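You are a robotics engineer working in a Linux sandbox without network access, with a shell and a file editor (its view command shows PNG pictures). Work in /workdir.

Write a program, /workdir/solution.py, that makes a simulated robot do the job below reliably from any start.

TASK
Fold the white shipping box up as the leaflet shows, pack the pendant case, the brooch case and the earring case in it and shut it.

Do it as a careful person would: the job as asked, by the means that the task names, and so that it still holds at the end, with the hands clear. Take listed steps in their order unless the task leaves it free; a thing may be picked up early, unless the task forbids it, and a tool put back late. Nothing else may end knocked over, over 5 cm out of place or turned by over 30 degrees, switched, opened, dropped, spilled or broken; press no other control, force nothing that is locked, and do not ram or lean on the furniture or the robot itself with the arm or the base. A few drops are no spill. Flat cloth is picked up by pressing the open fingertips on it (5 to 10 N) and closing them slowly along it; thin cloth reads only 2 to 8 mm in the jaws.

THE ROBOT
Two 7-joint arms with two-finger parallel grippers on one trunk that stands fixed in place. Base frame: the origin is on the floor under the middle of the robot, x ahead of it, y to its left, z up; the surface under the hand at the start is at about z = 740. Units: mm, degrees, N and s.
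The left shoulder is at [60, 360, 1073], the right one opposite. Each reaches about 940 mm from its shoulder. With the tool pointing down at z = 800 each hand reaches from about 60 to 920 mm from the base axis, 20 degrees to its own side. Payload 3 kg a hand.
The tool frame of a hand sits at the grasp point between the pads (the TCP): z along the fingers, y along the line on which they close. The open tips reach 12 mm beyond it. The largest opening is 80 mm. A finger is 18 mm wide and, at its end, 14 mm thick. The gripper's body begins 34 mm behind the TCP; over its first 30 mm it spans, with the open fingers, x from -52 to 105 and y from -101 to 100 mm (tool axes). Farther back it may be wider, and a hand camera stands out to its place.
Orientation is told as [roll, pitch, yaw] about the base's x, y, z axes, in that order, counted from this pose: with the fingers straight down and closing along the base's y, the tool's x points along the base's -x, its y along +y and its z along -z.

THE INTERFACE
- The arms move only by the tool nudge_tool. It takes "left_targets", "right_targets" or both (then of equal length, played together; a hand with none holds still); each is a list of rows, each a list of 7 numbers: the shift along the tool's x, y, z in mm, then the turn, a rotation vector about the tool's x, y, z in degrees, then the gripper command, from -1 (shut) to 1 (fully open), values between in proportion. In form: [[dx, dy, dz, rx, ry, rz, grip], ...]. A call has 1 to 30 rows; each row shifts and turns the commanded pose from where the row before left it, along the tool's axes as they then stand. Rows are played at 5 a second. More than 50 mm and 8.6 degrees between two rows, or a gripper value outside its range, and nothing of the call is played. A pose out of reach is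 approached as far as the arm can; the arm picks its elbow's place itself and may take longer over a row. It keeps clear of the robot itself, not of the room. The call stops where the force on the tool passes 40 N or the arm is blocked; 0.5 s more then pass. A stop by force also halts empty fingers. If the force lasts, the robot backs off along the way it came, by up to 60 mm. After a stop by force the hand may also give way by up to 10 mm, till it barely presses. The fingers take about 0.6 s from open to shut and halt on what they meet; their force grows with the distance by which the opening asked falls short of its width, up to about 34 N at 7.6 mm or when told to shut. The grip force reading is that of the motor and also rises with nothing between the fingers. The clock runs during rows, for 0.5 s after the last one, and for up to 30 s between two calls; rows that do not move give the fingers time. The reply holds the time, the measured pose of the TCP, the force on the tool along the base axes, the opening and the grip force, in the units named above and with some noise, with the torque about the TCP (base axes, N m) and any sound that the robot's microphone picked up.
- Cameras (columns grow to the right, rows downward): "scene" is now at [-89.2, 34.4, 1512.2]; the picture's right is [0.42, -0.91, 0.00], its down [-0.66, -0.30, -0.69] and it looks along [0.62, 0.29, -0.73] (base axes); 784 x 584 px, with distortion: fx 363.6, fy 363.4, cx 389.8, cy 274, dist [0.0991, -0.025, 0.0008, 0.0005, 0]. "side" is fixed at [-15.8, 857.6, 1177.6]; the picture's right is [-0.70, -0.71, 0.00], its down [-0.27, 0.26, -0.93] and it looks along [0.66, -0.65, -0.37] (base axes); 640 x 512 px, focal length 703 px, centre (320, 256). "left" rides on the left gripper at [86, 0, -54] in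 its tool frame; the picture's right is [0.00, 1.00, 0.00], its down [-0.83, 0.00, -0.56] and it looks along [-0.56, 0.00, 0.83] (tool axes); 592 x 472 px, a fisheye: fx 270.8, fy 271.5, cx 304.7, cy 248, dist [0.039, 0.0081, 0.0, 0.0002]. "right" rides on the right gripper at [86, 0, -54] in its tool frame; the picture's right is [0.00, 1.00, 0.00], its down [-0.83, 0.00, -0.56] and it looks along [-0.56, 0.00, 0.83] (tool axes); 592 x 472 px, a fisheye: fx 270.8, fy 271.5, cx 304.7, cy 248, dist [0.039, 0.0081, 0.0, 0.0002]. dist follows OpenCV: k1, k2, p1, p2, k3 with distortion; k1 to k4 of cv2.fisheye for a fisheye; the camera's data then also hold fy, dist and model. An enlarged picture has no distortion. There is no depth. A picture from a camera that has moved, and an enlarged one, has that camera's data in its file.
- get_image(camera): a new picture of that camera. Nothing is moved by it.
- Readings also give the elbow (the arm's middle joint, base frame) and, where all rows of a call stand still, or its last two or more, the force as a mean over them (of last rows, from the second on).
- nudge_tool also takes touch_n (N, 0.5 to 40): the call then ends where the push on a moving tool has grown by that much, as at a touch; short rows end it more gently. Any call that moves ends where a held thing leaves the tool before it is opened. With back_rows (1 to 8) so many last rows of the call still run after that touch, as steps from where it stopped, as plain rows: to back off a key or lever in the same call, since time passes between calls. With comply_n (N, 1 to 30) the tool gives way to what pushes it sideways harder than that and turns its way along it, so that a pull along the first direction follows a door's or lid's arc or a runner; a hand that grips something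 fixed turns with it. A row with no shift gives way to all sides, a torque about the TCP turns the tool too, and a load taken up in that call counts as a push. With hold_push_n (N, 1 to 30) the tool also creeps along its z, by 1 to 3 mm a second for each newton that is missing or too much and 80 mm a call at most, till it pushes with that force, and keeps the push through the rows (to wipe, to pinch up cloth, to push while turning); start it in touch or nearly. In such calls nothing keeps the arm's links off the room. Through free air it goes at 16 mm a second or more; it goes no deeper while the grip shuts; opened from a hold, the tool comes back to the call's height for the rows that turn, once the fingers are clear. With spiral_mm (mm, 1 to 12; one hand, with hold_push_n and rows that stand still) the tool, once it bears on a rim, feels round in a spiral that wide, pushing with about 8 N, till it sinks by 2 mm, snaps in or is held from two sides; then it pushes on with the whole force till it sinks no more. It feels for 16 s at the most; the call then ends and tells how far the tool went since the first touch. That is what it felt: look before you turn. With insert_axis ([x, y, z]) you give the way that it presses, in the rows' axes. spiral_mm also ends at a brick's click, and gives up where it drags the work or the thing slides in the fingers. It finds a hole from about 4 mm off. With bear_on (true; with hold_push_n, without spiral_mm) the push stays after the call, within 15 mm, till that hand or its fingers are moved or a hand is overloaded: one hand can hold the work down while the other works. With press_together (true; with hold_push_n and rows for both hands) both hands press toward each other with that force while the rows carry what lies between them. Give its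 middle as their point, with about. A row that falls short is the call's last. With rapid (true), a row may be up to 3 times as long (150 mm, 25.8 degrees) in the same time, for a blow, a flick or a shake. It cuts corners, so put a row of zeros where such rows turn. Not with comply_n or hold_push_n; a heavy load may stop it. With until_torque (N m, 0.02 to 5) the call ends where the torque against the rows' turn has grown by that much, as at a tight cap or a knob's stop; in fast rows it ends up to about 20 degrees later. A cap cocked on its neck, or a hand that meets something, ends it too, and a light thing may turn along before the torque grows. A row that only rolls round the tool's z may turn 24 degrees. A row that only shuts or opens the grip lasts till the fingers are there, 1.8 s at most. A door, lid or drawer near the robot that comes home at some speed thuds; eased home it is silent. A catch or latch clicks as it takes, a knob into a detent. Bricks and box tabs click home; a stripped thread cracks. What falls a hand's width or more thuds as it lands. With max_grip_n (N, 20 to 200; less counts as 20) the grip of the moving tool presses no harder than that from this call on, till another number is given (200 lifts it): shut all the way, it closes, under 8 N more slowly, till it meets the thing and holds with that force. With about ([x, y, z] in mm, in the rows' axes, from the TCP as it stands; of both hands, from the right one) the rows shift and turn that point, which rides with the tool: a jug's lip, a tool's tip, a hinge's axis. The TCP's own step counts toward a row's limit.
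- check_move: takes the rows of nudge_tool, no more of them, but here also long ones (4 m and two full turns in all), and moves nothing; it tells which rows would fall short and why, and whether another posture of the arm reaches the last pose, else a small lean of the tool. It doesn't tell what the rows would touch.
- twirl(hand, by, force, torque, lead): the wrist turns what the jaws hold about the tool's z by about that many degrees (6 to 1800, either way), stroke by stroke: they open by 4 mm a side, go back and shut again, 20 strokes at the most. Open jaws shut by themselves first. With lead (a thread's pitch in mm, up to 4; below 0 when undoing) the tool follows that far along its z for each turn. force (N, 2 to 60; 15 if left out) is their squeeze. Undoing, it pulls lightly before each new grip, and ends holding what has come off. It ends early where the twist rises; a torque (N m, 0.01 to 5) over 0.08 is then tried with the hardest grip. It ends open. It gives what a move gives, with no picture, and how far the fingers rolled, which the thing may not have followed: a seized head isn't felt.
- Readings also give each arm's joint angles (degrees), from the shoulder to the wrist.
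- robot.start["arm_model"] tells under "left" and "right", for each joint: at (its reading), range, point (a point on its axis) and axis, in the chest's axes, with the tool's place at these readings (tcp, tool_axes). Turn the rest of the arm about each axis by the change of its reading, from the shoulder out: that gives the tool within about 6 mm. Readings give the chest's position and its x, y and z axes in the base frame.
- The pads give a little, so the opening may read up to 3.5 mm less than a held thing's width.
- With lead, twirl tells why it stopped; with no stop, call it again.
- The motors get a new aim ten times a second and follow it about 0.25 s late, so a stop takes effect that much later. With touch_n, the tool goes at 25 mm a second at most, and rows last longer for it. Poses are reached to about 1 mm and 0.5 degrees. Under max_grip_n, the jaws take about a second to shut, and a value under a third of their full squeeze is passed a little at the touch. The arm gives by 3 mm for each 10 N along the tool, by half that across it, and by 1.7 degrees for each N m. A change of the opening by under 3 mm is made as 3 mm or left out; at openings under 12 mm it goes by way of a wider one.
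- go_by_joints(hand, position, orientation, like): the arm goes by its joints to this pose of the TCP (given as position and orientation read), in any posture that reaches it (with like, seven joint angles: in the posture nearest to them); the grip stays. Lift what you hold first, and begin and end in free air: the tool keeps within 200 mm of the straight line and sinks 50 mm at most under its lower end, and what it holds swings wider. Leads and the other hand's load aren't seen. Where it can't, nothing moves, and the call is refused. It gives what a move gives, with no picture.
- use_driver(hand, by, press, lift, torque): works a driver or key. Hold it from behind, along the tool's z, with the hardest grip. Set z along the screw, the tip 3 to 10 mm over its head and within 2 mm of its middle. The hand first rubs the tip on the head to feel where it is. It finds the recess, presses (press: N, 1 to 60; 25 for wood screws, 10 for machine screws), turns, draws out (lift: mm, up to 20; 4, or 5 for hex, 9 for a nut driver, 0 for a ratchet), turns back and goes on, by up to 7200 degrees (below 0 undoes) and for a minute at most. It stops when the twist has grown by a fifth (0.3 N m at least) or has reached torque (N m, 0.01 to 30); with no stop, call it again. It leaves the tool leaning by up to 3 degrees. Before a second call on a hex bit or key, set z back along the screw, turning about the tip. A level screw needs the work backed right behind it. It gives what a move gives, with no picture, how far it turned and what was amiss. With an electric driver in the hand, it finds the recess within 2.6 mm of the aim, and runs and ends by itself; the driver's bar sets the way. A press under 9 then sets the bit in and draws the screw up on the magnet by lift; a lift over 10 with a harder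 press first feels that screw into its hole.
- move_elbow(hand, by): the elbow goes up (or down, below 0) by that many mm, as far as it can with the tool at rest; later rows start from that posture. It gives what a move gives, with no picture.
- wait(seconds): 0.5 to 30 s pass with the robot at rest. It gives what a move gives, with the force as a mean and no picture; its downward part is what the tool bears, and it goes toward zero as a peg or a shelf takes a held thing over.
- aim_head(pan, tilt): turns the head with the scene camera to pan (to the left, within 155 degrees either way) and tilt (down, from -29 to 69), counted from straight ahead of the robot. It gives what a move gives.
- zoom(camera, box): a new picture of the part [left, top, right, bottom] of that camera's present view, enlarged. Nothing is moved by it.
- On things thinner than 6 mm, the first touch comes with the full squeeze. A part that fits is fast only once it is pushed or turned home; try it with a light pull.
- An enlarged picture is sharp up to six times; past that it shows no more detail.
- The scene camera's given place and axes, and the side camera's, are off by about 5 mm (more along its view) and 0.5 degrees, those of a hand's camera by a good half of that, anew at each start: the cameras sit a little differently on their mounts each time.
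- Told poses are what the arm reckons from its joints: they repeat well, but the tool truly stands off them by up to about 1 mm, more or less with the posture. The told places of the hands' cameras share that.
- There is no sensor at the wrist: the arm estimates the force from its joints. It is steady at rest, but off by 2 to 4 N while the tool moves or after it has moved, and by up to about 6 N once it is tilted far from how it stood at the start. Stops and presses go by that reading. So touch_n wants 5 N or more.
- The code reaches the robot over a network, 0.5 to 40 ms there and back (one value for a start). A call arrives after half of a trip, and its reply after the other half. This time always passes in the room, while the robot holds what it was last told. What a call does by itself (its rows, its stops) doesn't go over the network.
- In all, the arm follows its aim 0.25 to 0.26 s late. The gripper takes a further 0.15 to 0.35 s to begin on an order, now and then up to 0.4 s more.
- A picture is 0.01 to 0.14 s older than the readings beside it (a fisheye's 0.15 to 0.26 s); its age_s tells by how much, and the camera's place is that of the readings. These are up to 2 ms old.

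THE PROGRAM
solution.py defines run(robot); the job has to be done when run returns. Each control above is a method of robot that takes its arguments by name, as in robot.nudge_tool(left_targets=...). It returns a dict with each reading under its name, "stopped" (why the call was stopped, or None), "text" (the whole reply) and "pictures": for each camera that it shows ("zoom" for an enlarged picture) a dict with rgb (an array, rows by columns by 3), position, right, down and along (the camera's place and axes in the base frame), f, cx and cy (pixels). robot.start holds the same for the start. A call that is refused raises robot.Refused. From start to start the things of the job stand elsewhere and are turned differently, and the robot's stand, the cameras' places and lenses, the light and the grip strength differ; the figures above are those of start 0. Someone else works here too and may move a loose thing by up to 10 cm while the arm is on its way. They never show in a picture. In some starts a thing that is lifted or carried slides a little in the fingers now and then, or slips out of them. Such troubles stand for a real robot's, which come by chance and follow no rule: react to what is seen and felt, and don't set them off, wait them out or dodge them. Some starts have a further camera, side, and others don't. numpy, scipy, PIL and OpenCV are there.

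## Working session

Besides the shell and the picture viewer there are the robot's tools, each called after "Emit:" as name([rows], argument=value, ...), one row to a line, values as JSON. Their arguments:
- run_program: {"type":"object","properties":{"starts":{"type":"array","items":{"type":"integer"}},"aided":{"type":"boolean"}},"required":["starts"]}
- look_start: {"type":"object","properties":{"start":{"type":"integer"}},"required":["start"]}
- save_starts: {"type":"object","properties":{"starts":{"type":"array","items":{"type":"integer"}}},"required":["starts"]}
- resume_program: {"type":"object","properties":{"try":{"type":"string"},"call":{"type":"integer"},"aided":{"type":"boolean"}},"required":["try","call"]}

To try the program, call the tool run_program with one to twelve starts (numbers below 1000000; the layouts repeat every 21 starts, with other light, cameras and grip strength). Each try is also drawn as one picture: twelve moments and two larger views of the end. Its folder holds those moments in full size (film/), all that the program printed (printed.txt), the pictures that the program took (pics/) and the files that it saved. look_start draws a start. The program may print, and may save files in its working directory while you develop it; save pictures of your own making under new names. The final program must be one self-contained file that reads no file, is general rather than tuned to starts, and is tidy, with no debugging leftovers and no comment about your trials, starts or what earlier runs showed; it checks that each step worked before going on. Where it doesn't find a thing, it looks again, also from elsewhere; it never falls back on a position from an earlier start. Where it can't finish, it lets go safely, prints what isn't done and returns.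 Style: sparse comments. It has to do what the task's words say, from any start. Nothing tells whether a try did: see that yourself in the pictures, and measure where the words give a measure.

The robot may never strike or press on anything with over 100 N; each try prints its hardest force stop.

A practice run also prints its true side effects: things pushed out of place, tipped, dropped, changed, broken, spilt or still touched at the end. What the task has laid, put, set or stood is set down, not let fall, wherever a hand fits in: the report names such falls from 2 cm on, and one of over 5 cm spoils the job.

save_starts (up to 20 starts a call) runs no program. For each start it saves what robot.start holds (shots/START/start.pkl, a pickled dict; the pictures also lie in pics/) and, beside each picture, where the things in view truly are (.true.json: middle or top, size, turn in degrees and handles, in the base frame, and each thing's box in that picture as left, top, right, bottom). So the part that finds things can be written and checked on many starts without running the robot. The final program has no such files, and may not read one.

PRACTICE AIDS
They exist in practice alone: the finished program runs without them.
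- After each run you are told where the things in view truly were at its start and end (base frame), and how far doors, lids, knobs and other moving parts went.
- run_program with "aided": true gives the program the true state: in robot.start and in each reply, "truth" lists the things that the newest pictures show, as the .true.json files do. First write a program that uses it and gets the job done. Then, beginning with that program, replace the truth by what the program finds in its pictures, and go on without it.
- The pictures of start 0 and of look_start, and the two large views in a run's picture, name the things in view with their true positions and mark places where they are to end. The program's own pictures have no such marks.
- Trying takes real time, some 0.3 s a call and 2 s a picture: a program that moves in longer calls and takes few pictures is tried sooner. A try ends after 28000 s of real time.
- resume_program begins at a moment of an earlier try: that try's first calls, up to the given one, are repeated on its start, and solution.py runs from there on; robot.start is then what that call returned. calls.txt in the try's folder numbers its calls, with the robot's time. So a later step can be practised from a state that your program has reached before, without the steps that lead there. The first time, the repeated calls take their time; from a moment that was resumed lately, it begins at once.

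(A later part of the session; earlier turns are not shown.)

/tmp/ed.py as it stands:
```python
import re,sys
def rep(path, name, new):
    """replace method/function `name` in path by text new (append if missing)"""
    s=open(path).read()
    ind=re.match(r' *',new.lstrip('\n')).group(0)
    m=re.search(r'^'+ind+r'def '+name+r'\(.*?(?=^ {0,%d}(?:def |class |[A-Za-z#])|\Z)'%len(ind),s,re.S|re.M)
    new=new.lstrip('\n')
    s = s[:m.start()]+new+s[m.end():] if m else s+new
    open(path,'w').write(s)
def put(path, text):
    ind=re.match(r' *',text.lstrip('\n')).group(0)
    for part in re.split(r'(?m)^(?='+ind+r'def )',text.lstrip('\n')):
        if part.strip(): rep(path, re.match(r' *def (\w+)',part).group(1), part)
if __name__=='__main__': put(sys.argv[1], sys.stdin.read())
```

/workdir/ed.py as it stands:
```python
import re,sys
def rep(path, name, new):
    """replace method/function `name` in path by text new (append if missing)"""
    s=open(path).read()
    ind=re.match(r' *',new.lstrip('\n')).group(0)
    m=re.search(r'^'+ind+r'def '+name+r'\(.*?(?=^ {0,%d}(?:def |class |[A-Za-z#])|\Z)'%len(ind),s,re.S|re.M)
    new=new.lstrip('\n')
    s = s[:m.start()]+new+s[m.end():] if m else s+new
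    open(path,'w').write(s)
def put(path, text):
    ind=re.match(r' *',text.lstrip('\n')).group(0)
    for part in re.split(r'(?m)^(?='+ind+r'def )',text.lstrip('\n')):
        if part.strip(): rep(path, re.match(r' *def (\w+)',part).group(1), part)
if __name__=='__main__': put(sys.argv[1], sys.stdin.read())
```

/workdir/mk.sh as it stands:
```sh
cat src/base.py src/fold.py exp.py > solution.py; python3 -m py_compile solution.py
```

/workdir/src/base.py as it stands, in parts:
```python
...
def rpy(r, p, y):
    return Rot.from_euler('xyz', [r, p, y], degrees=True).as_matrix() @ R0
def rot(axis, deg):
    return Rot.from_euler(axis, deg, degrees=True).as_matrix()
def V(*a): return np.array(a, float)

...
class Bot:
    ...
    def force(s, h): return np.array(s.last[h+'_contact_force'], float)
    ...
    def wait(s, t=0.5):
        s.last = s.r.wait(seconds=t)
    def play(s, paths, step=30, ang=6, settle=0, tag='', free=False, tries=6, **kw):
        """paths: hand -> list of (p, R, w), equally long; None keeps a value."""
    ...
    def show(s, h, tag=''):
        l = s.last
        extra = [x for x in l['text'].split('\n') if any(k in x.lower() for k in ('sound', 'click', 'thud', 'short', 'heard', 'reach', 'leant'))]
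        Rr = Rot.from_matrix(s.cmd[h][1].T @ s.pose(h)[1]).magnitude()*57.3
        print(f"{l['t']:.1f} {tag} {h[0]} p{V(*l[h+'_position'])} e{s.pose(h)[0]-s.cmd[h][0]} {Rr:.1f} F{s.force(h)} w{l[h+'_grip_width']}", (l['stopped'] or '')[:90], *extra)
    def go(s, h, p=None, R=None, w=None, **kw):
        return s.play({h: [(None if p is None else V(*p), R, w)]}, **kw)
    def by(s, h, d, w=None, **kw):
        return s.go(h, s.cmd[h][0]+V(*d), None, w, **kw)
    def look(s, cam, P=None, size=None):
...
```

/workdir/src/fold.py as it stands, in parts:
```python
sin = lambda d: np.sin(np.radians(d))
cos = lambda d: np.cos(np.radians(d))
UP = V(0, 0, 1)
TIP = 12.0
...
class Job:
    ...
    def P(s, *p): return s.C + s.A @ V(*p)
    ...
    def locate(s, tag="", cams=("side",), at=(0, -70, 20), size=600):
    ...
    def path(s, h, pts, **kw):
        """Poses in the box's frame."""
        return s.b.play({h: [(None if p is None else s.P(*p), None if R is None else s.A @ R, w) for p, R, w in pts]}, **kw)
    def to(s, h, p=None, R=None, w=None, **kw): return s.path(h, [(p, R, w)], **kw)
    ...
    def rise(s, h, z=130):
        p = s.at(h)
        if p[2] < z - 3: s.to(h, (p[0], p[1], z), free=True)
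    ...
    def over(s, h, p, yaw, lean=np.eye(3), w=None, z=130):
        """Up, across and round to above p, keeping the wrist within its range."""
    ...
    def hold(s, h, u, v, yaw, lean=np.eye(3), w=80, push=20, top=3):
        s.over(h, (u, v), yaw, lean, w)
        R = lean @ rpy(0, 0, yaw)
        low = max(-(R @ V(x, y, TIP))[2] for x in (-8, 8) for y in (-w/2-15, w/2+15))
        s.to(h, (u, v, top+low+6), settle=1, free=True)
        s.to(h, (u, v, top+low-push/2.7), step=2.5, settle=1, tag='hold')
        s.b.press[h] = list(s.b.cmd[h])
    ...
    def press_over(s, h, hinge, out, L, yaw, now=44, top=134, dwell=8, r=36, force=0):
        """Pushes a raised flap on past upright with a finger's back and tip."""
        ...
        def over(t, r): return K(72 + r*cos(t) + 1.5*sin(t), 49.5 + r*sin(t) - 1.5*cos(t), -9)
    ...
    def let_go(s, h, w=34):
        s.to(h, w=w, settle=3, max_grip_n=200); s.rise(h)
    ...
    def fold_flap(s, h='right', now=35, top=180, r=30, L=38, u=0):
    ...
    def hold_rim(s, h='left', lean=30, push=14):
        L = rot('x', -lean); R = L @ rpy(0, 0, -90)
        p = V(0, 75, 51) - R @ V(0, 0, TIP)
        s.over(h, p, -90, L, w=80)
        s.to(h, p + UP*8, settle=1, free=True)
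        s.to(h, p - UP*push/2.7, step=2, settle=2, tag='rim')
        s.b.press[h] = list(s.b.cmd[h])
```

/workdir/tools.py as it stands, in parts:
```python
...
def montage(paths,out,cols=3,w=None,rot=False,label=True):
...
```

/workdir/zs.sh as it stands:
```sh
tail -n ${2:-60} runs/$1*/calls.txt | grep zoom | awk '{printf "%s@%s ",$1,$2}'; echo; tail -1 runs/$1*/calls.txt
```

Emit:
resume_program(try="runs/048_start0", call=384, aided=true)

```text
start 0: the program crashed; ended at 682 s after 23 calls; force stops 1, the hardest at 43 N; side effects: order box roll is still touched; order box lid is still touched; picture: runs/049_start0/film.png
truly, at the start (base frame, mm): white shipping box middle [670.0, 120.0, 741.0], turned -180.0 degrees; pendant case middle [551.0, 537.0, 756.0], turned 163.0 degrees; white shipping box inside top [670.0, 118.0, 743.0], turned -180.0 degrees; brooch case middle [533.0, 454.0, 756.0], turned 168.0 degrees; earring case middle [516.0, 373.0, 756.0], turned 173.0 degrees; white shipping box right back ear middle [550.0, 25.0, 741.0], turned to 0.0 degrees (shut 90.0, open 0.0); white shipping box right lid wing middle [560.0, -69.0, 741.0], turned to 0.0 degrees (shut 90.0, open 0.0); order board middle [533.0, 454.0, 743.0], turned 168.0 degrees; white shipping box right side middle [549.0, 120.0, 741.0], turned to 0.0 degrees (shut 90.0, open 0.0); white shipping box back wall middle [670.0, 24.0, 741.0], turned to -0.0 degrees (shut 90.0, open 0.0); white shipping box lid middle [670.0, -66.0, 741.0], turned to 0.0 degrees (shut 90.0, open 0.0); white shipping box lid flap middle [670.0, -152.0, 741.0], turned to 0.0 degrees (shut 90.0, open 0.0); white shipping box right front ear middle [549.0, 217.0, 741.0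], turned to -0.0 degrees (shut 90.0, open 0.0); white shipping box left lid wing middle [780.0, -69.0, 741.0], turned to 0.0 degrees (shut 90.0, open 0.0); white shipping box left back ear middle [790.0, 25.0, 741.0], turned to 0.0 degrees (shut 90.0, open 0.0); white shipping box front wall middle [670.0, 216.0, 741.0], turned to -0.0 degrees (shut 90.0, open 0.0)
truly, at the end (base frame, mm): white shipping box middle [499.0, 78.0, 746.0], turned -179.0 degrees; pendant case middle [551.0, 537.0, 756.0], turned 163.0 degrees; brooch case middle [533.0, 454.0, 756.0], turned 168.0 degrees; earring case middle [516.0, 373.0, 756.0], turned 173.0 degrees; white shipping box wall top middle [498.0, 148.0, 790.0], turned to 80.8 degrees (shut 90.0, open 0.0); white shipping box lid middle [500.0, 58.0, 844.0], turned to 41.5 degrees (shut 90.0, open 0.0); white shipping box front wall middle [498.0, 151.0, 766.0], turned to 90.7 degrees (shut 90.0, open 0.0); white shipping box inner wall middle [498.0, 144.0, 767.0], turned to 98.2 degrees (shut 90.0, open 0.0); white shipping box lid flap middle [498.0, 116.0, 874.0], turned to 102.8 degrees (shut 90.0, open 0.0); white shipping box right lid wing middle [406.0, 71.0, 833.0], turned to 84.5 degrees (shut 90.0, open 0.0); white shipping box left lid wing middle [595.0, 75.0, 834.0], turned to 78.5 degrees (shut 90.0, open 0.0); white shipping box back wall middle [501.0, 8.0, 774.0], turned to 90.9 degrees (shut 90.0, open 0.0); white shipping box right back ear middle [430.0, 14.0, 774.0], turned to 98.9 degrees (shut 90.0, open 0.0); white shipping box left back ear middle [571.0, 18.0, 774.0], turned to 99.6 degrees (shut 90.0, open 0.0); white shipping box right side middle [402.0, 77.0, 770.0], turned to 89.2 degrees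 (shut 90.0, open 0.0); white shipping box left side middle [596.0, 82.0, 770.0], turned to 88.8 degrees (shut 90.0, open 0.0)
truly, parts that move: white shipping box right back ear turns from 90 (shut) to 0 (open) degrees: 0 at the start, 0 to 99.3 on the way, 98.9 at the end; white shipping box right lid wing turns from 90 (shut) to 0 (open) degrees: 0 at the start, 0 to 84.6 on the way, 84.5 at the end; white shipping box right side turns from 90 (shut) to 0 (open) degrees: 0 at the start, 0 to 89.6 on the way, 89.2 at the end; white shipping box back wall turns from 90 (shut) to 0 (open) degrees: -0 at the start, -0 to 90.9 on the way, 90.9 at the end; white shipping box lid turns from 90 (shut) to 0 (open) degrees: 0 at the start, -0.4 to 41.5 on the way, 41.5 at the end; white shipping box lid flap turns from 90 (shut) to 0 (open) degrees: 0 at the start, 0 to 172 on the way, 102.8 at the end; white shipping box right front ear turns from 90 (shut) to 0 (open) degrees: -0 at the start, -0 to -0 on the way, -0 at the end; white shipping box left lid wing turns from 90 (shut) to 0 (open) degrees: 0 at the start, 0 to 83.9 on the way, 78.5 at the end
   # start (494.0, 72.0, 741.0, 0.0, 0) bw=12 fw=90 iw=99 lbe=90 lf=103 llw=84 ls=90 rbe=83 rs=90 wt=81
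656.6 rim l p[493.5 153.4 799.4] e[-0.5  0.4  2.6] 0.1 F[-1.2  1.4  9.9] w80.0 
   # rim (494.0, 72.0, 741.0, 0.0, 0) iw=98
   elbow right [169.9, -352.0, 1379.9] [169.9, -352.0, 1379.9]
   elbow right [196.9, -366.1, 1370.0] [196.9, -366.1, 1370.0]
668.8 in r p[ 494.1 -166.7  775.4] e[ 0.1 -0.6 -0.3] 0.5 F[-0.7 -1.4 -0.2] w0.0 
   # in (494.0, 72.0, 741.0, 0.0, 0) bw=18 rlw=84
671.5 up r p[493.4 -99.7 868.3] e[-0.6 -0.5 -0.1] 0.5 F[ 0.  -1.2 -0.6] w0.0 
   # up (494.0, 72.0, 742.0, 0.0, 1) bw=53 l=4 rbe=87
674.7 up r p[493.7 -16.3 894.7] e[-0.3 -0.7 -0.2] 0.4 F[ 0.3 -2.6  0.7] w0.0 
   # up (494.0, 72.0, 743.0, 0.0, 1) bw=84 l=7 rbe=89
677.8 t120 r p[493.6  33.4 880. ] e[-0.4 -1.2 -0.3] 0.5 F[ 1.  -2.6  1.6] w0.0 
   #  (494.0, 72.0, 745.0, 0.0, 3) bw=90 fw=90 l=27 rbe=90
681.0 t150 r p[499.2  64.1 869.4] e[  5.2 -14.6  16.4] 1.0 F[ 2.2 -3.   2.8] w9.6 stopped in row 13 (right hand): the force on the tool passed its limit at 43 N (the readin
Traceback (most recent call last):
  File "solution.py", line 451, in run
    j.shut_lid()
    ~~~~~~~~~~^^
  File "solution.py", line 395, in shut_lid
    s.path(h, [pose(top, t, r) for t in part], step=5, settle=1, tag=f't{part[-1]}')
    ~~~~~~^^^^^^^^^^^^^^^^^^^^^^^^^^^^^^^^^^^^^^^^^^^^^^^^^^^^^^^^^^^^^^^^^^^^^^^^^^
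  File "solution.py", line 157, in path
    return s.b.play({h: [(None if p is None else s.P(*p), None if R is None else s.A @ R, w) for p, R, w in pts]}, **kw)
           ~~~~~~~~^^^^^^^^^^^^^^^^^^^^^^^^^^^^^^^^^^^^^^^^^^^^^^^^^^^^^^^^^^^^^^^^^^^^^^^^^^^^^^^^^^^^^^^^^^^^^^^^^^^^^
  File "solution.py", line 94, in play
    if s.strict and (why or 'out of reach' in s.last['text']): raise RuntimeError('fault')
                                                               ^^^^^^^^^^^^^^^^^^^^^^^^^^^
RuntimeError: fault
```

```bash
cd /workdir; ls runs/049_start0/film runs/049_start0/pics | tail -32 | tr '\n' ' '; python3 -c "
from tools import *
import glob
p=sorted(glob.glob('runs/049_start0/pics/*zoom.png'))[-2:]+sorted(glob.glob('runs/049_start0/film/*.png'))[-3:-1]
print(p); montage(p,'v/a.png',2,640)"
```

```text
runs/049_start0/film: 00_579s.png 01_579s.png 02_611s.png 03_611s.png 04_611s.png 05_645s.png 06_645s.png 07_681s.png 08_681s.png 09_681s.png 10_682s.png 11_682s.png  runs/049_start0/pics: 443_zoom.json 443_zoom.png 444_side.json 444_side.png 445_zoom.json 445_zoom.png 451_zoom.json 451_zoom.png 458_zoom.json 458_zoom.png 460_zoom.json 460_zoom.png 462_zoom.json 462_zoom.png 464_zoom.json 464_zoom.png ['runs/049_start0/pics/462_zoom.png', 'runs/049_start0/pics/464_zoom.png', 'runs/049_start0/film/09_681s.png', 'runs/049_start0/film/10_682s.png']
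```

View /workdir/v/a.png

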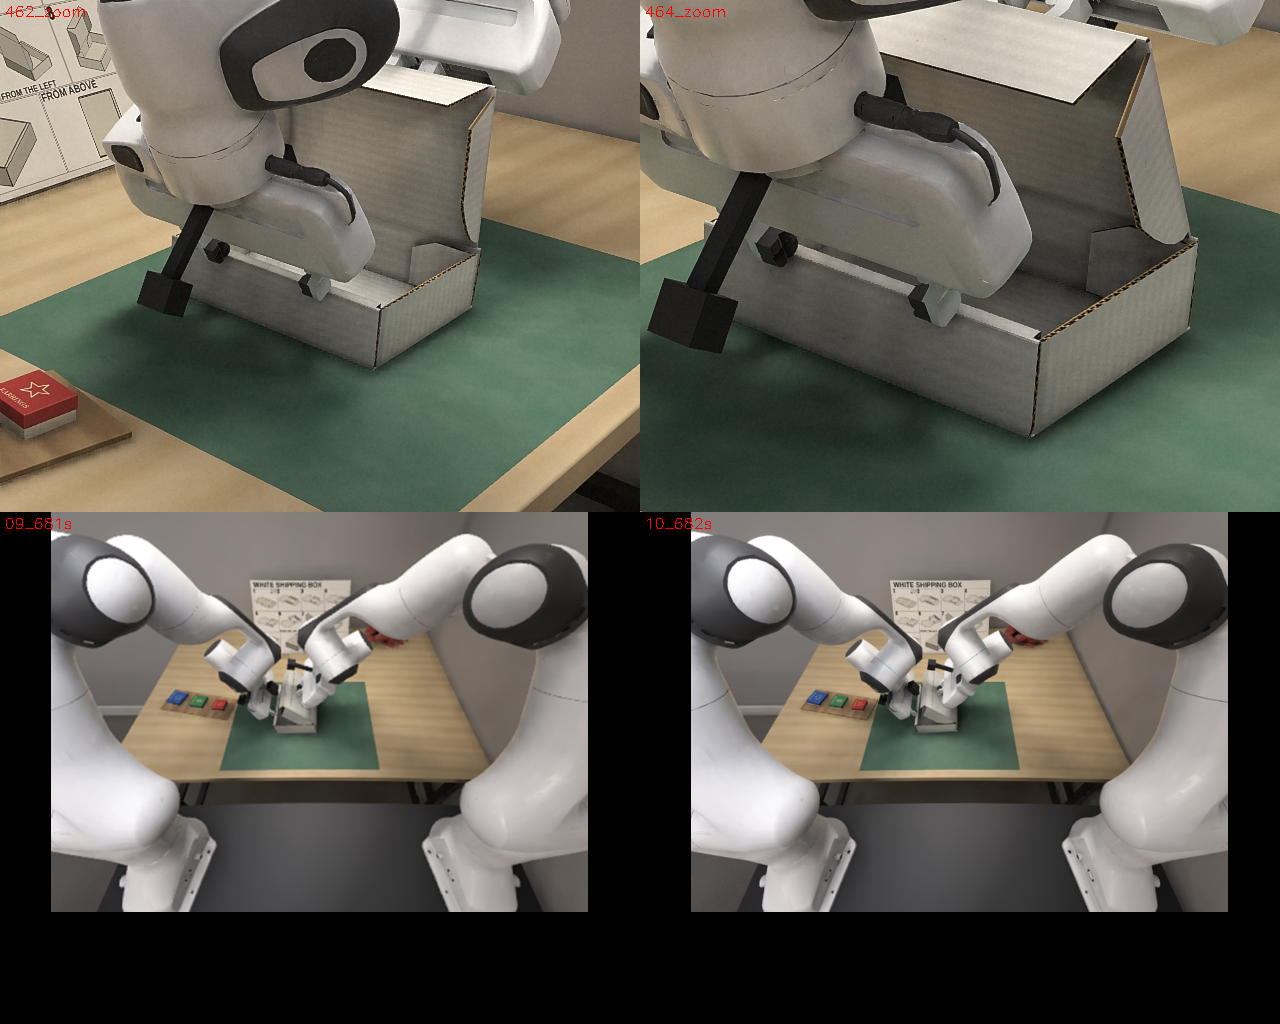

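```bash
cd /workdir; sh zs.sh 049 12; cat > exp.py <<'EOF'
def run(robot):
    j = s = Job(robot); b = j.b; h = 'right'
    j.C = V(494, 72, 740.6)
    b.cmd['left'][0][2] -= 2.6; b.press['left'] = list(b.cmd['left'])
    R = rot('x', 45) @ rpy(0, 0, -90)
    def pose(hinge, t, r):
        d, n = V(0, -cos(t), sin(t)), V(0, -sin(t), -cos(t))
        low = min((R @ V(x, 0, TIP) for x in (-8, 8)), key=lambda c: c @ n)
        return (V(*hinge) + d*r + n*1.5 - low, R, 0)
    top = (0, -72, 49.5)
    j.locate = lambda *a, f=j.locate, **k: (f(*a, **k), setattr(j, 'C', V(494, 72, 740.6)), setattr(j, 'A', np.eye(3)))
    for t in range(123, 150, 3):
        s.path(h, [pose(top, t, 97)], step=2.5, settle=2, tag=f't{t}')
        s.locate('', ('side', 'scene'), at=(-92, -50, 50), size=90)
        if np.linalg.norm(b.force(h)) > 15: break
    b.look('scene', j.P(92, -50, 50), 90)
EOF
sh mk.sh
```

```text
399@668.8 401@671.5 403@674.7 405@677.9 
407 682.3 s nudge_tool
```

Emit:
resume_program(try="runs/049_start0", call=405, aided=true)

```text
start 0: the program ran to its end; ended at 688 s after 21 calls; force stops 0; side effects: order box roll is still touched; order box lid is still touched; picture: runs/050_start0/film.png
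truly, at the start (base frame, mm): white shipping box middle [670.0, 120.0, 741.0], turned -180.0 degrees; pendant case middle [551.0, 537.0, 756.0], turned 163.0 degrees; white shipping box inside top [670.0, 118.0, 743.0], turned -180.0 degrees; brooch case middle [533.0, 454.0, 756.0], turned 168.0 degrees; earring case middle [516.0, 373.0, 756.0], turned 173.0 degrees; white shipping box right back ear middle [550.0, 25.0, 741.0], turned to 0.0 degrees (shut 90.0, open 0.0); white shipping box right lid wing middle [560.0, -69.0, 741.0], turned to 0.0 degrees (shut 90.0, open 0.0); order board middle [533.0, 454.0, 743.0], turned 168.0 degrees; white shipping box right side middle [549.0, 120.0, 741.0], turned to 0.0 degrees (shut 90.0, open 0.0); white shipping box back wall middle [670.0, 24.0, 741.0], turned to -0.0 degrees (shut 90.0, open 0.0); white shipping box lid middle [670.0, -66.0, 741.0], turned to 0.0 degrees (shut 90.0, open 0.0); white shipping box lid flap middle [670.0, -152.0, 741.0], turned to 0.0 degrees (shut 90.0, open 0.0); white shipping box right front ear middle [549.0, 217.0, 741.0], turned to -0.0 degrees (shut 90.0, open 0.0); white shipping box left lid wing middle [780.0, -69.0, 741.0], turned to 0.0 degrees (shut 90.0, open 0.0); white shipping box left back ear middle [790.0, 25.0, 741.0], turned to 0.0 degrees (shut 90.0, open 0.0); white shipping box front wall middle [670.0, 216.0, 741.0], turned to -0.0 degrees (shut 90.0, open 0.0)
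truly, at the end (base frame, mm): white shipping box middle [495.0, 71.0, 751.0], turned -180.0 degrees; pendant case middle [551.0, 537.0, 756.0], turned 163.0 degrees; white shipping box inside top [495.0, 70.0, 753.0], turned -180.0 degrees; brooch case middle [533.0, 454.0, 756.0], turned 168.0 degrees; earring case middle [516.0, 373.0, 756.0], turned 173.0 degrees; white shipping box wall top middle [495.0, 145.0, 790.0], turned to 80.8 degrees (shut 90.0, open 0.0); white shipping box lid middle [495.0, 59.0, 851.0], turned to 41.4 degrees (shut 90.0, open 0.0); white shipping box front wall middle [495.0, 145.0, 765.0], turned to 90.6 degrees (shut 90.0, open 0.0); white shipping box inner wall middle [495.0, 139.0, 768.0], turned to 98.3 degrees (shut 90.0, open 0.0); white shipping box lid flap middle [495.0, 119.0, 876.0], turned to 102.8 degrees (shut 90.0, open 0.0); white shipping box right front ear middle [427.0, 142.0, 766.0], turned to 90.1 degrees (shut 90.0, open 0.0); white shipping box right lid wing middle [401.0, 73.0, 839.0], turned to 84.5 degrees (shut 90.0, open 0.0); white shipping box left lid wing middle [590.0, 73.0, 839.0], turned to 79.8 degrees (shut 90.0, open 0.0); white shipping box back wall middle [495.0, 4.0, 785.0], turned to 91.0 degrees (shut 90.0, open 0.0); white shipping box right back ear middle [425.0, 12.0, 784.0], turned to 100.0 degrees (shut 90.0, open 0.0); white shipping box left back ear middle [566.0, 13.0, 784.0], turned to 101.6 degrees (shut 90.0, open 0.0)
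truly, parts that move: white shipping box right back ear turns from 90 (shut) to 0 (open) degrees: 0 at the start, 0 to 100 on the way, 100 at the end; white shipping box right lid wing turns from 90 (shut) to 0 (open) degrees: 0 at the start, 0 to 84.5 on the way, 84.5 at the end; white shipping box right side turns from 90 (shut) to 0 (open) degrees: 0 at the start, 0 to 89.6 on the way, 89.3 at the end; white shipping box back wall turns from 90 (shut) to 0 (open) degrees: -0 at the start, -0 to 91 on the way, 91 at the end; white shipping box lid turns from 90 (shut) to 0 (open) degrees: 0 at the start, -0.1 to 41.4 on the way, 41.4 at the end; white shipping box lid flap turns from 90 (shut) to 0 (open) degrees: 0 at the start, 0 to 102.8 on the way, 102.8 at the end; white shipping box right front ear turns from 90 (shut) to 0 (open) degrees: -0 at the start, -0 to 90.1 on the way, 90.1 at the end; white shipping box left lid wing turns from 90 (shut) to 0 (open) degrees: 0 at the start, 0 to 83.9 on the way, 79.8 at the end
679.4 t123 r p[494.1  37.7 875.4] e[0.1 0.3 0.3] 0.4 F[ 1.3 -2.2  2. ] w0.0 
   #  (494.0, 72.0, 744.0, 0.0, 2) bw=90 fw=90 iw=98 l=31 lf=103 llw=84 ls=90 rbe=90 rfe=90 rlw=84 wt=81
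681.0 t126 r p[494.1  42.  872. ] e[ 0.1  0.3 -0.3] 0.5 F[ 0.7 -0.9  2.4] w0.0 
   #  (494.0, 72.0, 744.0, 0.0, 2) l=34 lbe=90
682.6 t129 r p[494.   45.9 869.4] e[-0.   0.2  0.2] 0.4 F[ 0.5 -1.3  1.8] w0.0 
   #  (494.0, 72.0, 744.0, 0.0, 2) l=37
684.2 t132 r p[494.   50.  866.2] e[-0.   0.3  0.2] 0.4 F[-0.3 -2.   1.3] w0.0 
   #  (494.0, 72.0, 744.0, 0.0, 2) l=40
686.6 t135 r p[494.7  63.6 875.3] e[ 0.7 -1.1  1.4] 0.3 F[ 0.1 -6.   1.7] w0.0 
   #  (495.0, 71.0, 751.0, 0.0, 8) l=41
688.1 t138 r p[494.9  64.6 874.6] e[ 0.9 -3.7  4.3] 0.3 F[ -3.2 -12.2  11.6] w0.0 
   #  (495.0, 71.0, 751.0, 0.0, 8) lbe=101 llw=80 rbe=100
```

```bash
cd /workdir; python3 -c "
from tools import *
import glob
p=sorted(glob.glob('runs/050_start0/pics/*zoom.png'))[-7:]
p=[p[0],p[1],p[4],p[5],p[6]]
print(p); montage(p,'v/a.png',3,520)"
```

```text
['runs/050_start0/pics/480_zoom.png', 'runs/050_start0/pics/481_zoom.png', 'runs/050_start0/pics/486_zoom.png', 'runs/050_start0/pics/487_zoom.png', 'runs/050_start0/pics/488_zoom.png']
```

View /workdir/v/a.png

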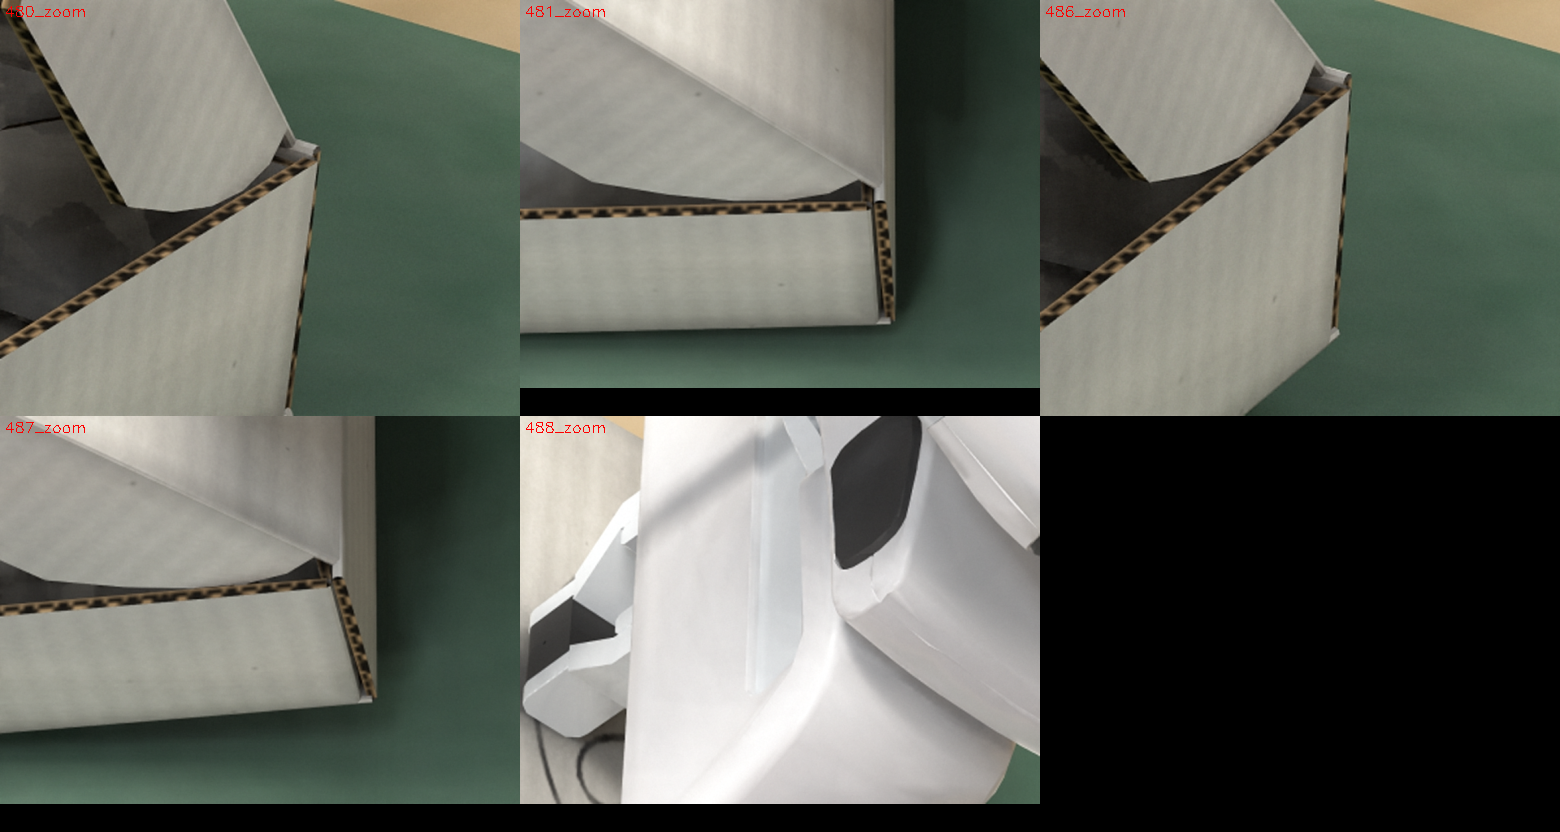

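```bash
cd /workdir; python3 ed.py src/fold.py <<'EOF'
    def shut_lid(s, h='right', r=105):
        R = rot('x', 45) @ rpy(0, 0, -90)
        def pose(hinge, t, r):
            d, n = V(0, -cos(t), sin(t)), V(0, -sin(t), -cos(t))
            low = min((R @ V(x, 0, TIP)) @ n for x in (-8, 8))
            mid = R @ V(0, 0, TIP)
            return (V(*hinge) + d*r + n*(1.5 - low + mid @ n) - mid, R, 0)
        low = (0, -72, 1.5); top = (0, -72, 49.5)
        s.over(h, pose(low, 4, 200)[0], -90, rot('x', 45), 0, z=130)
        s.path(h, [pose(low, 5, 200)], settle=1, free=True)
        s.path(h, [pose(low, 7, 165), pose(low, 12, 150)], step=8, tag='in'); s.locate('in')
        s.path(h, [pose(low, t, 145) for t in np.arange(16, 91, 4)], step=12, tag='up'); s.locate('up')
        C, A = s.C, s.A
        for part in ((95, 100, 110, 120), (125, 130), (135,), (140,), (145, 150), (155, 160), (165,), (170,), (175,), (178,), (181,)):
            s.path(h, [pose(top, t, 95) for t in part], step=4, settle=1, tag=f't{part[-1]}')
            s.locate('', at=(0, 0, 40), size=330); s.C, s.A = C, A
            if np.linalg.norm(s.b.force(h)) > 15: break
        s.b.wait(3)
        s.b.by(h, (0, 0, 40), step=10, tag='off')
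        s.b.wait(3)
        s.locate('end', ('side', 'scene'), (0, 0, 40), 330)
EOF
cat > exp.py <<'EOF'
def run(robot):
    j = Job(robot); b = j.b
    j.C = V(495, 70, 740.6); j.locate('start')
    b.cmd['left'][2] = 0
    j.let_go('left')
    C = j.C.copy() - V(0, 1, 0)
    j.locate = lambda *a, f=j.locate, **k: (f(*a, **k), setattr(j, 'C', C))
    j.hold('left', 0, -142, 90, rot('x', -42), push=28, top=3)
    for k in (-1, 1):
        j.press_over('right', (k*92, -205, 0), (k, 0, 0), 39, 90, now=80, top=162, r=31)
    j.over('right', (0, -330), 90, w=0)
    j.rise('left')
    del j.locate
    j.locate('unheld')
    j.hold_rim(); j.locate('rim')
    j.shut_lid()
EOF
sh mk.sh
```

```text
(no output)
```

Emit:
resume_program(try="runs/048_start0", call=384, aided=true)

```text
start 0: the program ran to its end; ended at 758 s after 73 calls; force stops 0; side effects: order box roll is still touched; order box lid is still touched; picture: runs/051_start0/film.png
truly, at the start (base frame, mm): white shipping box middle [670.0, 120.0, 741.0], turned -180.0 degrees; pendant case middle [551.0, 537.0, 756.0], turned 163.0 degrees; white shipping box inside top [670.0, 118.0, 743.0], turned -180.0 degrees; brooch case middle [533.0, 454.0, 756.0], turned 168.0 degrees; earring case middle [516.0, 373.0, 756.0], turned 173.0 degrees; white shipping box right back ear middle [550.0, 25.0, 741.0], turned to 0.0 degrees (shut 90.0, open 0.0); white shipping box right lid wing middle [560.0, -69.0, 741.0], turned to 0.0 degrees (shut 90.0, open 0.0); order board middle [533.0, 454.0, 743.0], turned 168.0 degrees; white shipping box right side middle [549.0, 120.0, 741.0], turned to 0.0 degrees (shut 90.0, open 0.0); white shipping box back wall middle [670.0, 24.0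, 741.0], turned to -0.0 degrees (shut 90.0, open 0.0); white shipping box lid middle [670.0, -66.0, 741.0], turned to 0.0 degrees (shut 90.0, open 0.0); white shipping box lid flap middle [670.0, -152.0, 741.0], turned to 0.0 degrees (shut 90.0, open 0.0); white shipping box right front ear middle [549.0, 217.0, 741.0], turned to -0.0 degrees (shut 90.0, open 0.0); white shipping box left lid wing middle [780.0, -69.0, 741.0], turned to 0.0 degrees (shut 90.0, open 0.0); white shipping box left back ear middle [790.0, 25.0, 741.0], turned to 0.0 degrees (shut 90.0, open 0.0); white shipping box front wall middle [670.0, 216.0, 741.0], turned to -0.0 degrees (shut 90.0, open 0.0)
truly, at the end (base frame, mm): white shipping box middle [494.0, 73.0, 741.0], turned 180.0 degrees; pendant case middle [551.0, 537.0, 756.0], turned 163.0 degrees; white shipping box inside top [494.0, 71.0, 743.0], turned 180.0 degrees; brooch case middle [533.0, 454.0, 756.0], turned 168.0 degrees; earring case middle [516.0, 373.0, 756.0], turned 173.0 degrees; white shipping box wall top middle [495.0, 142.0, 790.0], turned to 80.8 degrees (shut 90.0, open 0.0); white shipping box front wall middle [495.0, 145.0, 766.0], turned to 89.5 degrees (shut 90.0, open 0.0); white shipping box inner wall middle [495.0, 138.0, 767.0], turned to 98.2 degrees (shut 90.0, open 0.0); white shipping box lid flap middle [495.0, 124.0, 821.0], turned to 102.5 degrees (shut 90.0, open 0.0); white shipping box lid middle [494.0, 59.0, 815.0], turned to 72.7 degrees (shut 90.0, open 0.0); white shipping box right front ear middle [427.0, 142.0, 766.0], turned to 89.6 degrees (shut 90.0, open 0.0); white shipping box right lid wing middle [404.0, 69.0, 799.0], turned to 94.6 degrees (shut 90.0, open 0.0);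 white shipping box left lid wing middle [585.0, 68.0, 799.0], turned to 95.6 degrees (shut 90.0, open 0.0); white shipping box back wall middle [494.0, -1.0, 766.0], turned to 84.9 degrees (shut 90.0, open 0.0); white shipping box right side middle [398.0, 73.0, 766.0], turned to 89.3 degrees (shut 90.0, open 0.0); white shipping box left side middle [591.0, 73.0, 766.0], turned to 90.2 degrees (shut 90.0, open 0.0)
truly, parts that move: white shipping box right back ear turns from 90 (shut) to 0 (open) degrees: 0 at the start, 0 to 90.1 on the way, 90.1 at the end; white shipping box right lid wing turns from 90 (shut) to 0 (open) degrees: 0 at the start, 0 to 158.5 on the way, 94.6 at the end; white shipping box right side turns from 90 (shut) to 0 (open) degrees: 0 at the start, 0 to 89.6 on the way, 89.3 at the end; white shipping box back wall turns from 90 (shut) to 0 (open) degrees: -0 at the start, -0 to 90.5 on the way, 84.9 at the end; white shipping box lid turns from 90 (shut) to 0 (open) degrees: 0 at the start, -0.3 to 90.5 on the way, 72.7 at the end; white shipping box lid flap turns from 90 (shut) to 0 (open) degrees: 0 at the start, 0 to 102.8 on the way, 102.5 at the end; white shipping box right front ear turns from 90 (shut) to 0 (open) degrees: -0 at the start, -0 to 90 on the way, 89.6 at the end; white shipping box left lid wing turns from 90 (shut) to 0 (open) degrees: 0 at the start, 0 to 160.2 on the way, 95.6 at the end
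over r p[ 417.3 -133.3  766.6] e[-0.2 -0.3  1.5] 0.9 F[-5.1 -2.6  6.2] w0.0 
   # over (494.0, 72.0, 755.0, 0.0, 11) bw=11 iw=98 llw=84 rlw=158
   # free (494.0, 72.0, 755.0, 0.0, 11) rlw=95
   elbow right [295.8, -353.8, 1299.0] [288.1, -331.1, 1305.0]
689.4 over r p[ 570.4 -133.4  766. ] e[-0.1  0.6  0.9] 0.1 F[2.2 1.4 4.2] w0.0 
   # over (494.0, 71.0, 755.0, 0.0, 11) llw=160
   # free (494.0, 71.0, 755.0, 0.0, 11) llw=96
   elbow right [171.1, -356.9, 1380.0] [172.2, -357.0, 1379.9]
   # unheld (494.0, 74.0, 741.0, 0.0, 0) bw=13
715.5 rim l p[494.3 155.4 798.8] e[0.3 0.4 2. ] 0.1 F[-3.   2.1  6. ] w79.9 
   # rim (494.0, 74.0, 741.0, 0.0, 0) 
   elbow right [172.2, -357.0, 1379.9] [172.2, -357.0, 1379.9]
   elbow right [198.9, -375.2, 1368.1] [198.9, -375.2, 1368.1]
727.6 in r p[ 494.  -155.5  774. ] e[ 0.  -0.6  0.3] 0.3 F[-0.8  0.7 -1.2] w0.0 
   # in (494.0, 73.0, 741.0, 0.0, 0) bw=20
732.0 up r p[494.2 -19.6 895.2] e[ 0.2  0.3 -0. ] 0.3 F[-0.5 -0.8  0.5] w0.0 
   # up (494.0, 73.0, 743.0, 0.0, 1) bw=82 l=7
736.1 t120 r p[494.6  36.5 883.1] e[ 0.6 -0.5  0.5] 0.3 F[-0.5 -2.5 -0.1] w0.0 
   #  (494.0, 73.0, 745.0, 0.0, 3) bw=90 fw=90 l=27
738.1 t130 r p[494.6  51.5 873.2] e[ 0.6 -0.4  0.4] 0.2 F[-0.8 -2.   1.6] w0.0 
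   #  (494.0, 73.0, 745.0, 0.0, 3) l=37
739.4 t135 r p[494.7  57.9 867.4] e[ 0.7 -0.7  0.6] 0.3 F[-0.7 -2.5  2.2] w0.0 
   #  (494.0, 73.0, 745.0, 0.0, 3) l=43 rbe=90
740.6 t140 r p[494.6  63.4 861.6] e[ 0.6 -0.5  0.2] 0.3 F[ 0.4 -2.2  1.7] w0.0 
   #  (494.0, 73.0, 745.0, 0.0, 3) l=49
742.1 t150 r p[494.6  72.4 849.5] e[ 0.6 -0.6  0.4] 0.3 F[-1.  -1.6  2. ] w0.0 
   #  (494.0, 73.0, 744.0, 0.0, 2) l=60
743.7 t160 r p[494.6  80.  835.7] e[ 0.6 -0.1 -0. ] 0.3 F[ 0.1 -1.4  2. ] w0.0 
   #  (494.0, 73.0, 742.0, 0.0, 1) fw=90 l=70
744.8 t165 r p[494.7  82.2 829.3] e[ 0.7 -0.6  0.8] 0.3 F[ 0.  -1.3  3.1] w0.0 
   #  (494.0, 73.0, 742.0, 0.0, 0) l=74
746.0 t170 r p[494.5  84.8 821.1] e[ 0.5 -0.2  0. ] 0.2 F[0.2 0.2 3.3] w0.0 
   #  (494.0, 73.0, 741.0, 0.0, 0) l=80
747.1 t175 r p[494.5  86.3 813.4] e[ 0.5 -0.3 -0.1] 0.2 F[ 0.1 -0.1  3. ] w0.0 
   #  (494.0, 73.0, 741.0, 0.0, 0) l=85
748.3 t178 r p[494.9  87.1 809.3] e[ 0.9 -0.1  0.5] 0.3 F[-0.7  1.7  3.1] w0.0 
   #  (494.0, 73.0, 741.0, 0.0, 0) l=87
749.4 t181 r p[494.6  87.  804.6] e[ 0.6 -0.6  0.4] 0.2 F[-0.1  0.7  2.9] w0.0 
   #  (494.0, 73.0, 741.0, 0.0, 0) l=90
754.4 off r p[493.7  87.2 844.1] e[-0.3 -0.4 -0.1] 0.3 F[ 0.   0.8 -0.8] w0.0 
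   # end (494.0, 73.0, 741.0, 0.0, 0) bw=85 l=73
```

```bash
cd /workdir; sh zs.sh 051 14; cat > exp.py <<'EOF'
def run(robot):
    j = s = Job(robot); b = j.b; h = 'right'
    j.C = V(494, 73, 740.6)
    b.cmd['left'][0][2] -= 2.0; b.press['left'] = list(b.cmd['left'])
    p0 = b.cmd[h][0].copy()
    for k in range(6):
        b.by(h, (0, 0, -2), step=1, settle=2, tag='down')
        s.locate('', at=(0, 0, 40), size=330)
        if np.linalg.norm(b.force(h)) > 12: break
    p1 = b.cmd[h][0].copy()
    for T in (10, 30, 60):
        for _ in range(max(1, T//30)): b.wait(min(T, 30))
        b.show(h, 'held')
        b.go(h, p0 + V(0, -6, 45), step=5, tag='off')
        s.locate('off', at=(0, 0, 40), size=330)
        b.wait(10)
        s.locate('10 s', at=(0, 0, 40), size=330)
        if T < 60: b.go(h, p0, step=5); b.go(h, p1, step=1.5)
EOF
sh mk.sh
```

```text
445@746.0 447@747.1 449@748.3 451@749.4 455@758.0 457@758.0 
457 758.0 s zoom
```

Emit:
resume_program(try="runs/051_start0", call=451, aided=true)

```text
start 0: the program ran to its end; ended at 908 s after 31 calls; force stops 0; side effects: order box roll is still touched; order box lid is still touched; picture: runs/052_start0/film.png
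truly, at the start (base frame, mm): white shipping box middle [670.0, 120.0, 741.0], turned -180.0 degrees; pendant case middle [551.0, 537.0, 756.0], turned 163.0 degrees; white shipping box inside top [670.0, 118.0, 743.0], turned -180.0 degrees; brooch case middle [533.0, 454.0, 756.0], turned 168.0 degrees; earring case middle [516.0, 373.0, 756.0], turned 173.0 degrees; white shipping box right back ear middle [550.0, 25.0, 741.0], turned to 0.0 degrees (shut 90.0, open 0.0); white shipping box right lid wing middle [560.0, -69.0, 741.0], turned to 0.0 degrees (shut 90.0, open 0.0); order board middle [533.0, 454.0, 743.0], turned 168.0 degrees; white shipping box right side middle [549.0, 120.0, 741.0], turned to 0.0 degrees (shut 90.0, open 0.0); white shipping box back wall middle [670.0, 24.0, 741.0], turned to -0.0 degrees (shut 90.0, open 0.0); white shipping box lid middle [670.0, -66.0, 741.0], turned to 0.0 degrees (shut 90.0, open 0.0); white shipping box lid flap middle [670.0, -152.0, 741.0], turned to 0.0 degrees (shut 90.0, open 0.0); white shipping box right front ear middle [549.0, 217.0, 741.0], turned to -0.0 degrees (shut 90.0, open 0.0); white shipping box left lid wing middle [780.0, -69.0, 741.0], turned to 0.0 degrees (shut 90.0, open 0.0); white shipping box left back ear middle [790.0, 25.0, 741.0], turned to 0.0 degrees (shut 90.0, open 0.0); white shipping box front wall middle [670.0, 216.0, 741.0], turned to -0.0 degrees (shut 90.0, open 0.0)
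truly, at the end (base frame, mm): white shipping box middle [494.0, 73.0, 741.0], turned 180.0 degrees; pendant case middle [551.0, 537.0, 756.0], turned 163.0 degrees; white shipping box inside top [494.0, 71.0, 743.0], turned 180.0 degrees; brooch case middle [533.0, 454.0, 756.0], turned 168.0 degrees; earring case middle [516.0, 373.0, 756.0], turned 173.0 degrees; white shipping box wall top middle [494.0, 141.0, 790.0], turned to 80.8 degrees (shut 90.0, open 0.0); white shipping box front wall middle [494.0, 145.0, 766.0], turned to 89.5 degrees (shut 90.0, open 0.0); white shipping box inner wall middle [494.0, 137.0, 767.0], turned to 98.2 degrees (shut 90.0, open 0.0); white shipping box lid middle [494.0, 56.0, 819.0], turned to 69.6 degrees (shut 90.0, open 0.0); white shipping box lid flap middle [494.0, 120.0, 829.0], turned to 102.6 degrees (shut 90.0, open 0.0); white shipping box right front ear middle [427.0, 141.0, 766.0], turned to 89.6 degrees (shut 90.0, open 0.0); white shipping box left lid wing middle [585.0, 67.0, 804.0], turned to 95.1 degrees (shut 90.0, open 0.0); white shipping box right lid wing middle [404.0, 67.0, 804.0], turned to 93.9 degrees (shut 90.0, open 0.0); white shipping box back wall middle [494.0, -1.0, 766.0], turned to 84.2 degrees (shut 90.0, open 0.0); white shipping box right side middle [398.0, 73.0, 766.0], turned to 89.8 degrees (shut 90.0, open 0.0); white shipping box left side middle [591.0, 73.0, 766.0], turned to 90.2 degrees (shut 90.0, open 0.0)
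truly, parts that move: white shipping box right back ear turns from 90 (shut) to 0 (open) degrees: 0 at the start, 0 to 90.1 on the way, 90.1 at the end; white shipping box right lid wing turns from 90 (shut) to 0 (open) degrees: 0 at the start, 0 to 158.5 on the way, 93.9 at the end; white shipping box right side turns from 90 (shut) to 0 (open) degrees: 0 at the start, 0 to 89.9 on the way, 89.8 at the end; white shipping box back wall turns from 90 (shut) to 0 (open) degrees: -0 at the start, -0 to 90.5 on the way, 84.2 at the end; white shipping box lid turns from 90 (shut) to 0 (open) degrees: 0 at the start, -0.3 to 95.9 on the way, 69.6 at the end; white shipping box lid flap turns from 90 (shut) to 0 (open) degrees: 0 at the start, 0 to 104.5 on the way, 102.6 at the end; white shipping box right front ear turns from 90 (shut) to 0 (open) degrees: -0 at the start, -0 to 90 on the way, 89.6 at the end; white shipping box left lid wing turns from 90 (shut) to 0 (open) degrees: 0 at the start, 0 to 160.2 on the way, 95.1 at the end
750.8 down r p[494.6  86.9 802.9] e[ 0.  -0.2  0.1] 0.0 F[-0.6  0.6  2.4] w0.0 
   #  (494.0, 73.0, 741.0, 0.0, 0) bw=90 fw=90 iw=98 l=92 lf=102 llw=96 ls=90 rfe=90 rlw=95 rs=89 wt=81
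752.2 down r p[494.6  87.4 801. ] e[0.  0.3 0.2] 0.0 F[0.3 0.2 3.6] w0.0 
   #  (494.0, 73.0, 741.0, 0.0, 0) l=93
753.5 down r p[494.9  88.  800.9] e[0.3 0.9 2. ] 0.2 F[0.4 0.7 8.4] w0.0 
   #  (494.0, 73.0, 741.0, 0.0, 0) 
754.9 down r p[494.5  88.2 800.7] e[-0.1  1.1  3.8] 0.5 F[-0.4  1.5 11.3] w0.0 
   #  (494.0, 73.0, 741.0, 0.0, 0) 
756.2 down r p[495.   88.2 800.6] e[0.4 1.1 5.7] 0.7 F[-0.5  1.9 15.9] w0.0 
   #  (494.0, 73.0, 741.0, 0.0, 0) 
766.8 held r p[494.9  88.1 800.5] e[0.3 1.  5.6] 0.7 F[-0.5  1.9 15.6] w0.0 
769.7 off r p[493.7  81.6 849.6] e[-0.9  0.5 -0.2] 0.4 F[-0.4  0.5  0. ] w0.0 
   # off (494.0, 73.0, 742.0, 0.0, 0) bw=84 l=69
   # 10 s (494.0, 73.0, 741.0, 0.0, 0) 
815.2 held r p[495.   88.1 800.5] e[0.4 1.  5.6] 0.7 F[-0.8  0.7 16. ] w0.0 
818.2 off r p[494.5  81.4 849.9] e[-0.1  0.3  0.1] 0.5 F[-1.3 -0.3 -0.8] w0.0 
   # off (494.0, 73.0, 741.0, 0.0, 0) 
   # 10 s (494.0, 73.0, 741.0, 0.0, 0) 
894.2 held r p[495.4  88.3 800.4] e[0.8 1.2 5.5] 0.7 F[-0.2  1.  13.9] w0.0 
897.1 off r p[494.5  81.2 849.3] e[-0.1  0.1 -0.5] 0.5 F[0.  2.3 0.1] w0.0 
   # off (494.0, 73.0, 741.0, 0.0, 0) 
   # 10 s (494.0, 73.0, 741.0, 0.0, 0)
```

```bash
cd /workdir; grep -n "607\.[0-9]\|608\." runs/048*/calls.txt; python3 ed.py src/fold.py <<'EOF'
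    def hold_rim(s, h='left', lean=45, push=16):
        L = rot('x', -lean); R = L @ rpy(0, 0, -90)
        p = V(0, 70, 51) - R @ V(8, 0, TIP)
        s.over(h, p, -90, L, w=80)
        s.to(h, p + UP*8, settle=1, free=True)
        s.to(h, p - UP*push/2.7, step=2, settle=2, tag='rim')
        s.b.press[h] = list(s.b.cmd[h])
    def shut_lid(s, h='right', r=72):
        R = rot('x', 45) @ rpy(0, 0, -90)
        def pose(hinge, t, r):
            d, n = V(0, -cos(t), sin(t)), V(0, -sin(t), -cos(t))
            low = min((R @ V(x, 0, TIP)) @ n for x in (-8, 8))
            mid = R @ V(0, 0, TIP)
            return (V(*hinge) + d*r + n*(1.5 - low + mid @ n) - mid, R, 0)
        low = (0, -72, 1.5); top = (0, -72, 49.5)
        s.over(h, pose(low, 4, 200)[0], -90, rot('x', 45), 0, z=130)
        s.path(h, [pose(low, 5, 200)], settle=1, free=True)
        s.path(h, [pose(low, 7, 165), pose(low, 12, 135), pose(low, 16, r+52)], step=8, tag='in'); s.locate('in')
        s.path(h, [pose(low, t, r+50) for t in np.arange(20, 91, 4)], step=12, tag='up'); s.locate('up')
        C, A = s.C, s.A
        def see(tag=''): s.locate(tag, at=(0, 30, 50), size=260); s.C, s.A = C, A
        s.path(h, [pose(top, t, r) for t in range(95, 146, 5)], step=5, settle=1, tag='145'); see()
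        Q = rot('x', -30) @ rpy(0, 0, -90)
        def corner(v, z): return (V(0, v, z) - Q @ V(-8, 0, TIP), Q, 80)
        s.b.by('left', (0, 10, 10), step=5); s.path('left', [corner(105, 85)], step=10)
        s.path(h, [pose(top, t, r) for t in (150, 155, 159.5)], step=5, settle=1, tag='160'); see()
        def push(f, a=20.5, at=30):
            return corner(-72 + 133*cos(a) + at*cos(a-f) - 1.5*sin(a-f), 49.5 + 133*sin(a) + at*sin(a-f) + 1.5*cos(a-f))
        s.path('left', [push(50)] + [push(f) for f in range(55, 106, 5)], step=4, settle=1, tag='push'); see()
        for a, at in ((18.5, 30), (16.5, 27), (14, 22)):
            s.b.play({k: [(s.P(*p), s.A @ Rk, w)] for k, (p, Rk, w) in (('left', push(103, a, at)), (h, pose(top, 180-a, r)))}, step=2, settle=1, tag='both'); see()
        s.path('left', [corner(75, 62), corner(110, 90)], step=5); see()
        for t in (172, 178, 182, 186):
            s.path(h, [pose(top, t, r)], step=2, settle=2, tag=f't{t}'); see()
        s.b.wait(3)
        s.b.by(h, (0, 0, 90), step=10, tag='off'); see()
        s.b.wait(30)
        s.locate('end', ('side', 'scene'), (0, 0, 40), 330)
EOF
cat > exp.py <<'EOF'
def run(robot):
    j = Job(robot); b = j.b
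    j.C = V(495, 70, 740.6)
    b.cmd['left'][0][2] -= 10; b.press['left'] = list(b.cmd['left'])
    C = j.C.copy()
    j.locate = lambda *a, f=j.locate, **k: (f(*a, **k), setattr(j, 'C', C))
    for k in (-1, 1):
        j.press_over('right', (k*92, -205, 0), (k, 0, 0), 39, 90, now=80, top=162, r=31)
    j.fold_flap(top=112)
    j.over('right', (0, -330), 90, w=0)
    j.rise('left')
    del j.locate
    j.locate('unheld')
    j.hold_rim(); j.locate('rim')
    j.shut_lid()
EOF
sh mk.sh
```

```text
360:360 607.7 s nudge_tool
361:361 608.8 s nudge_tool
```

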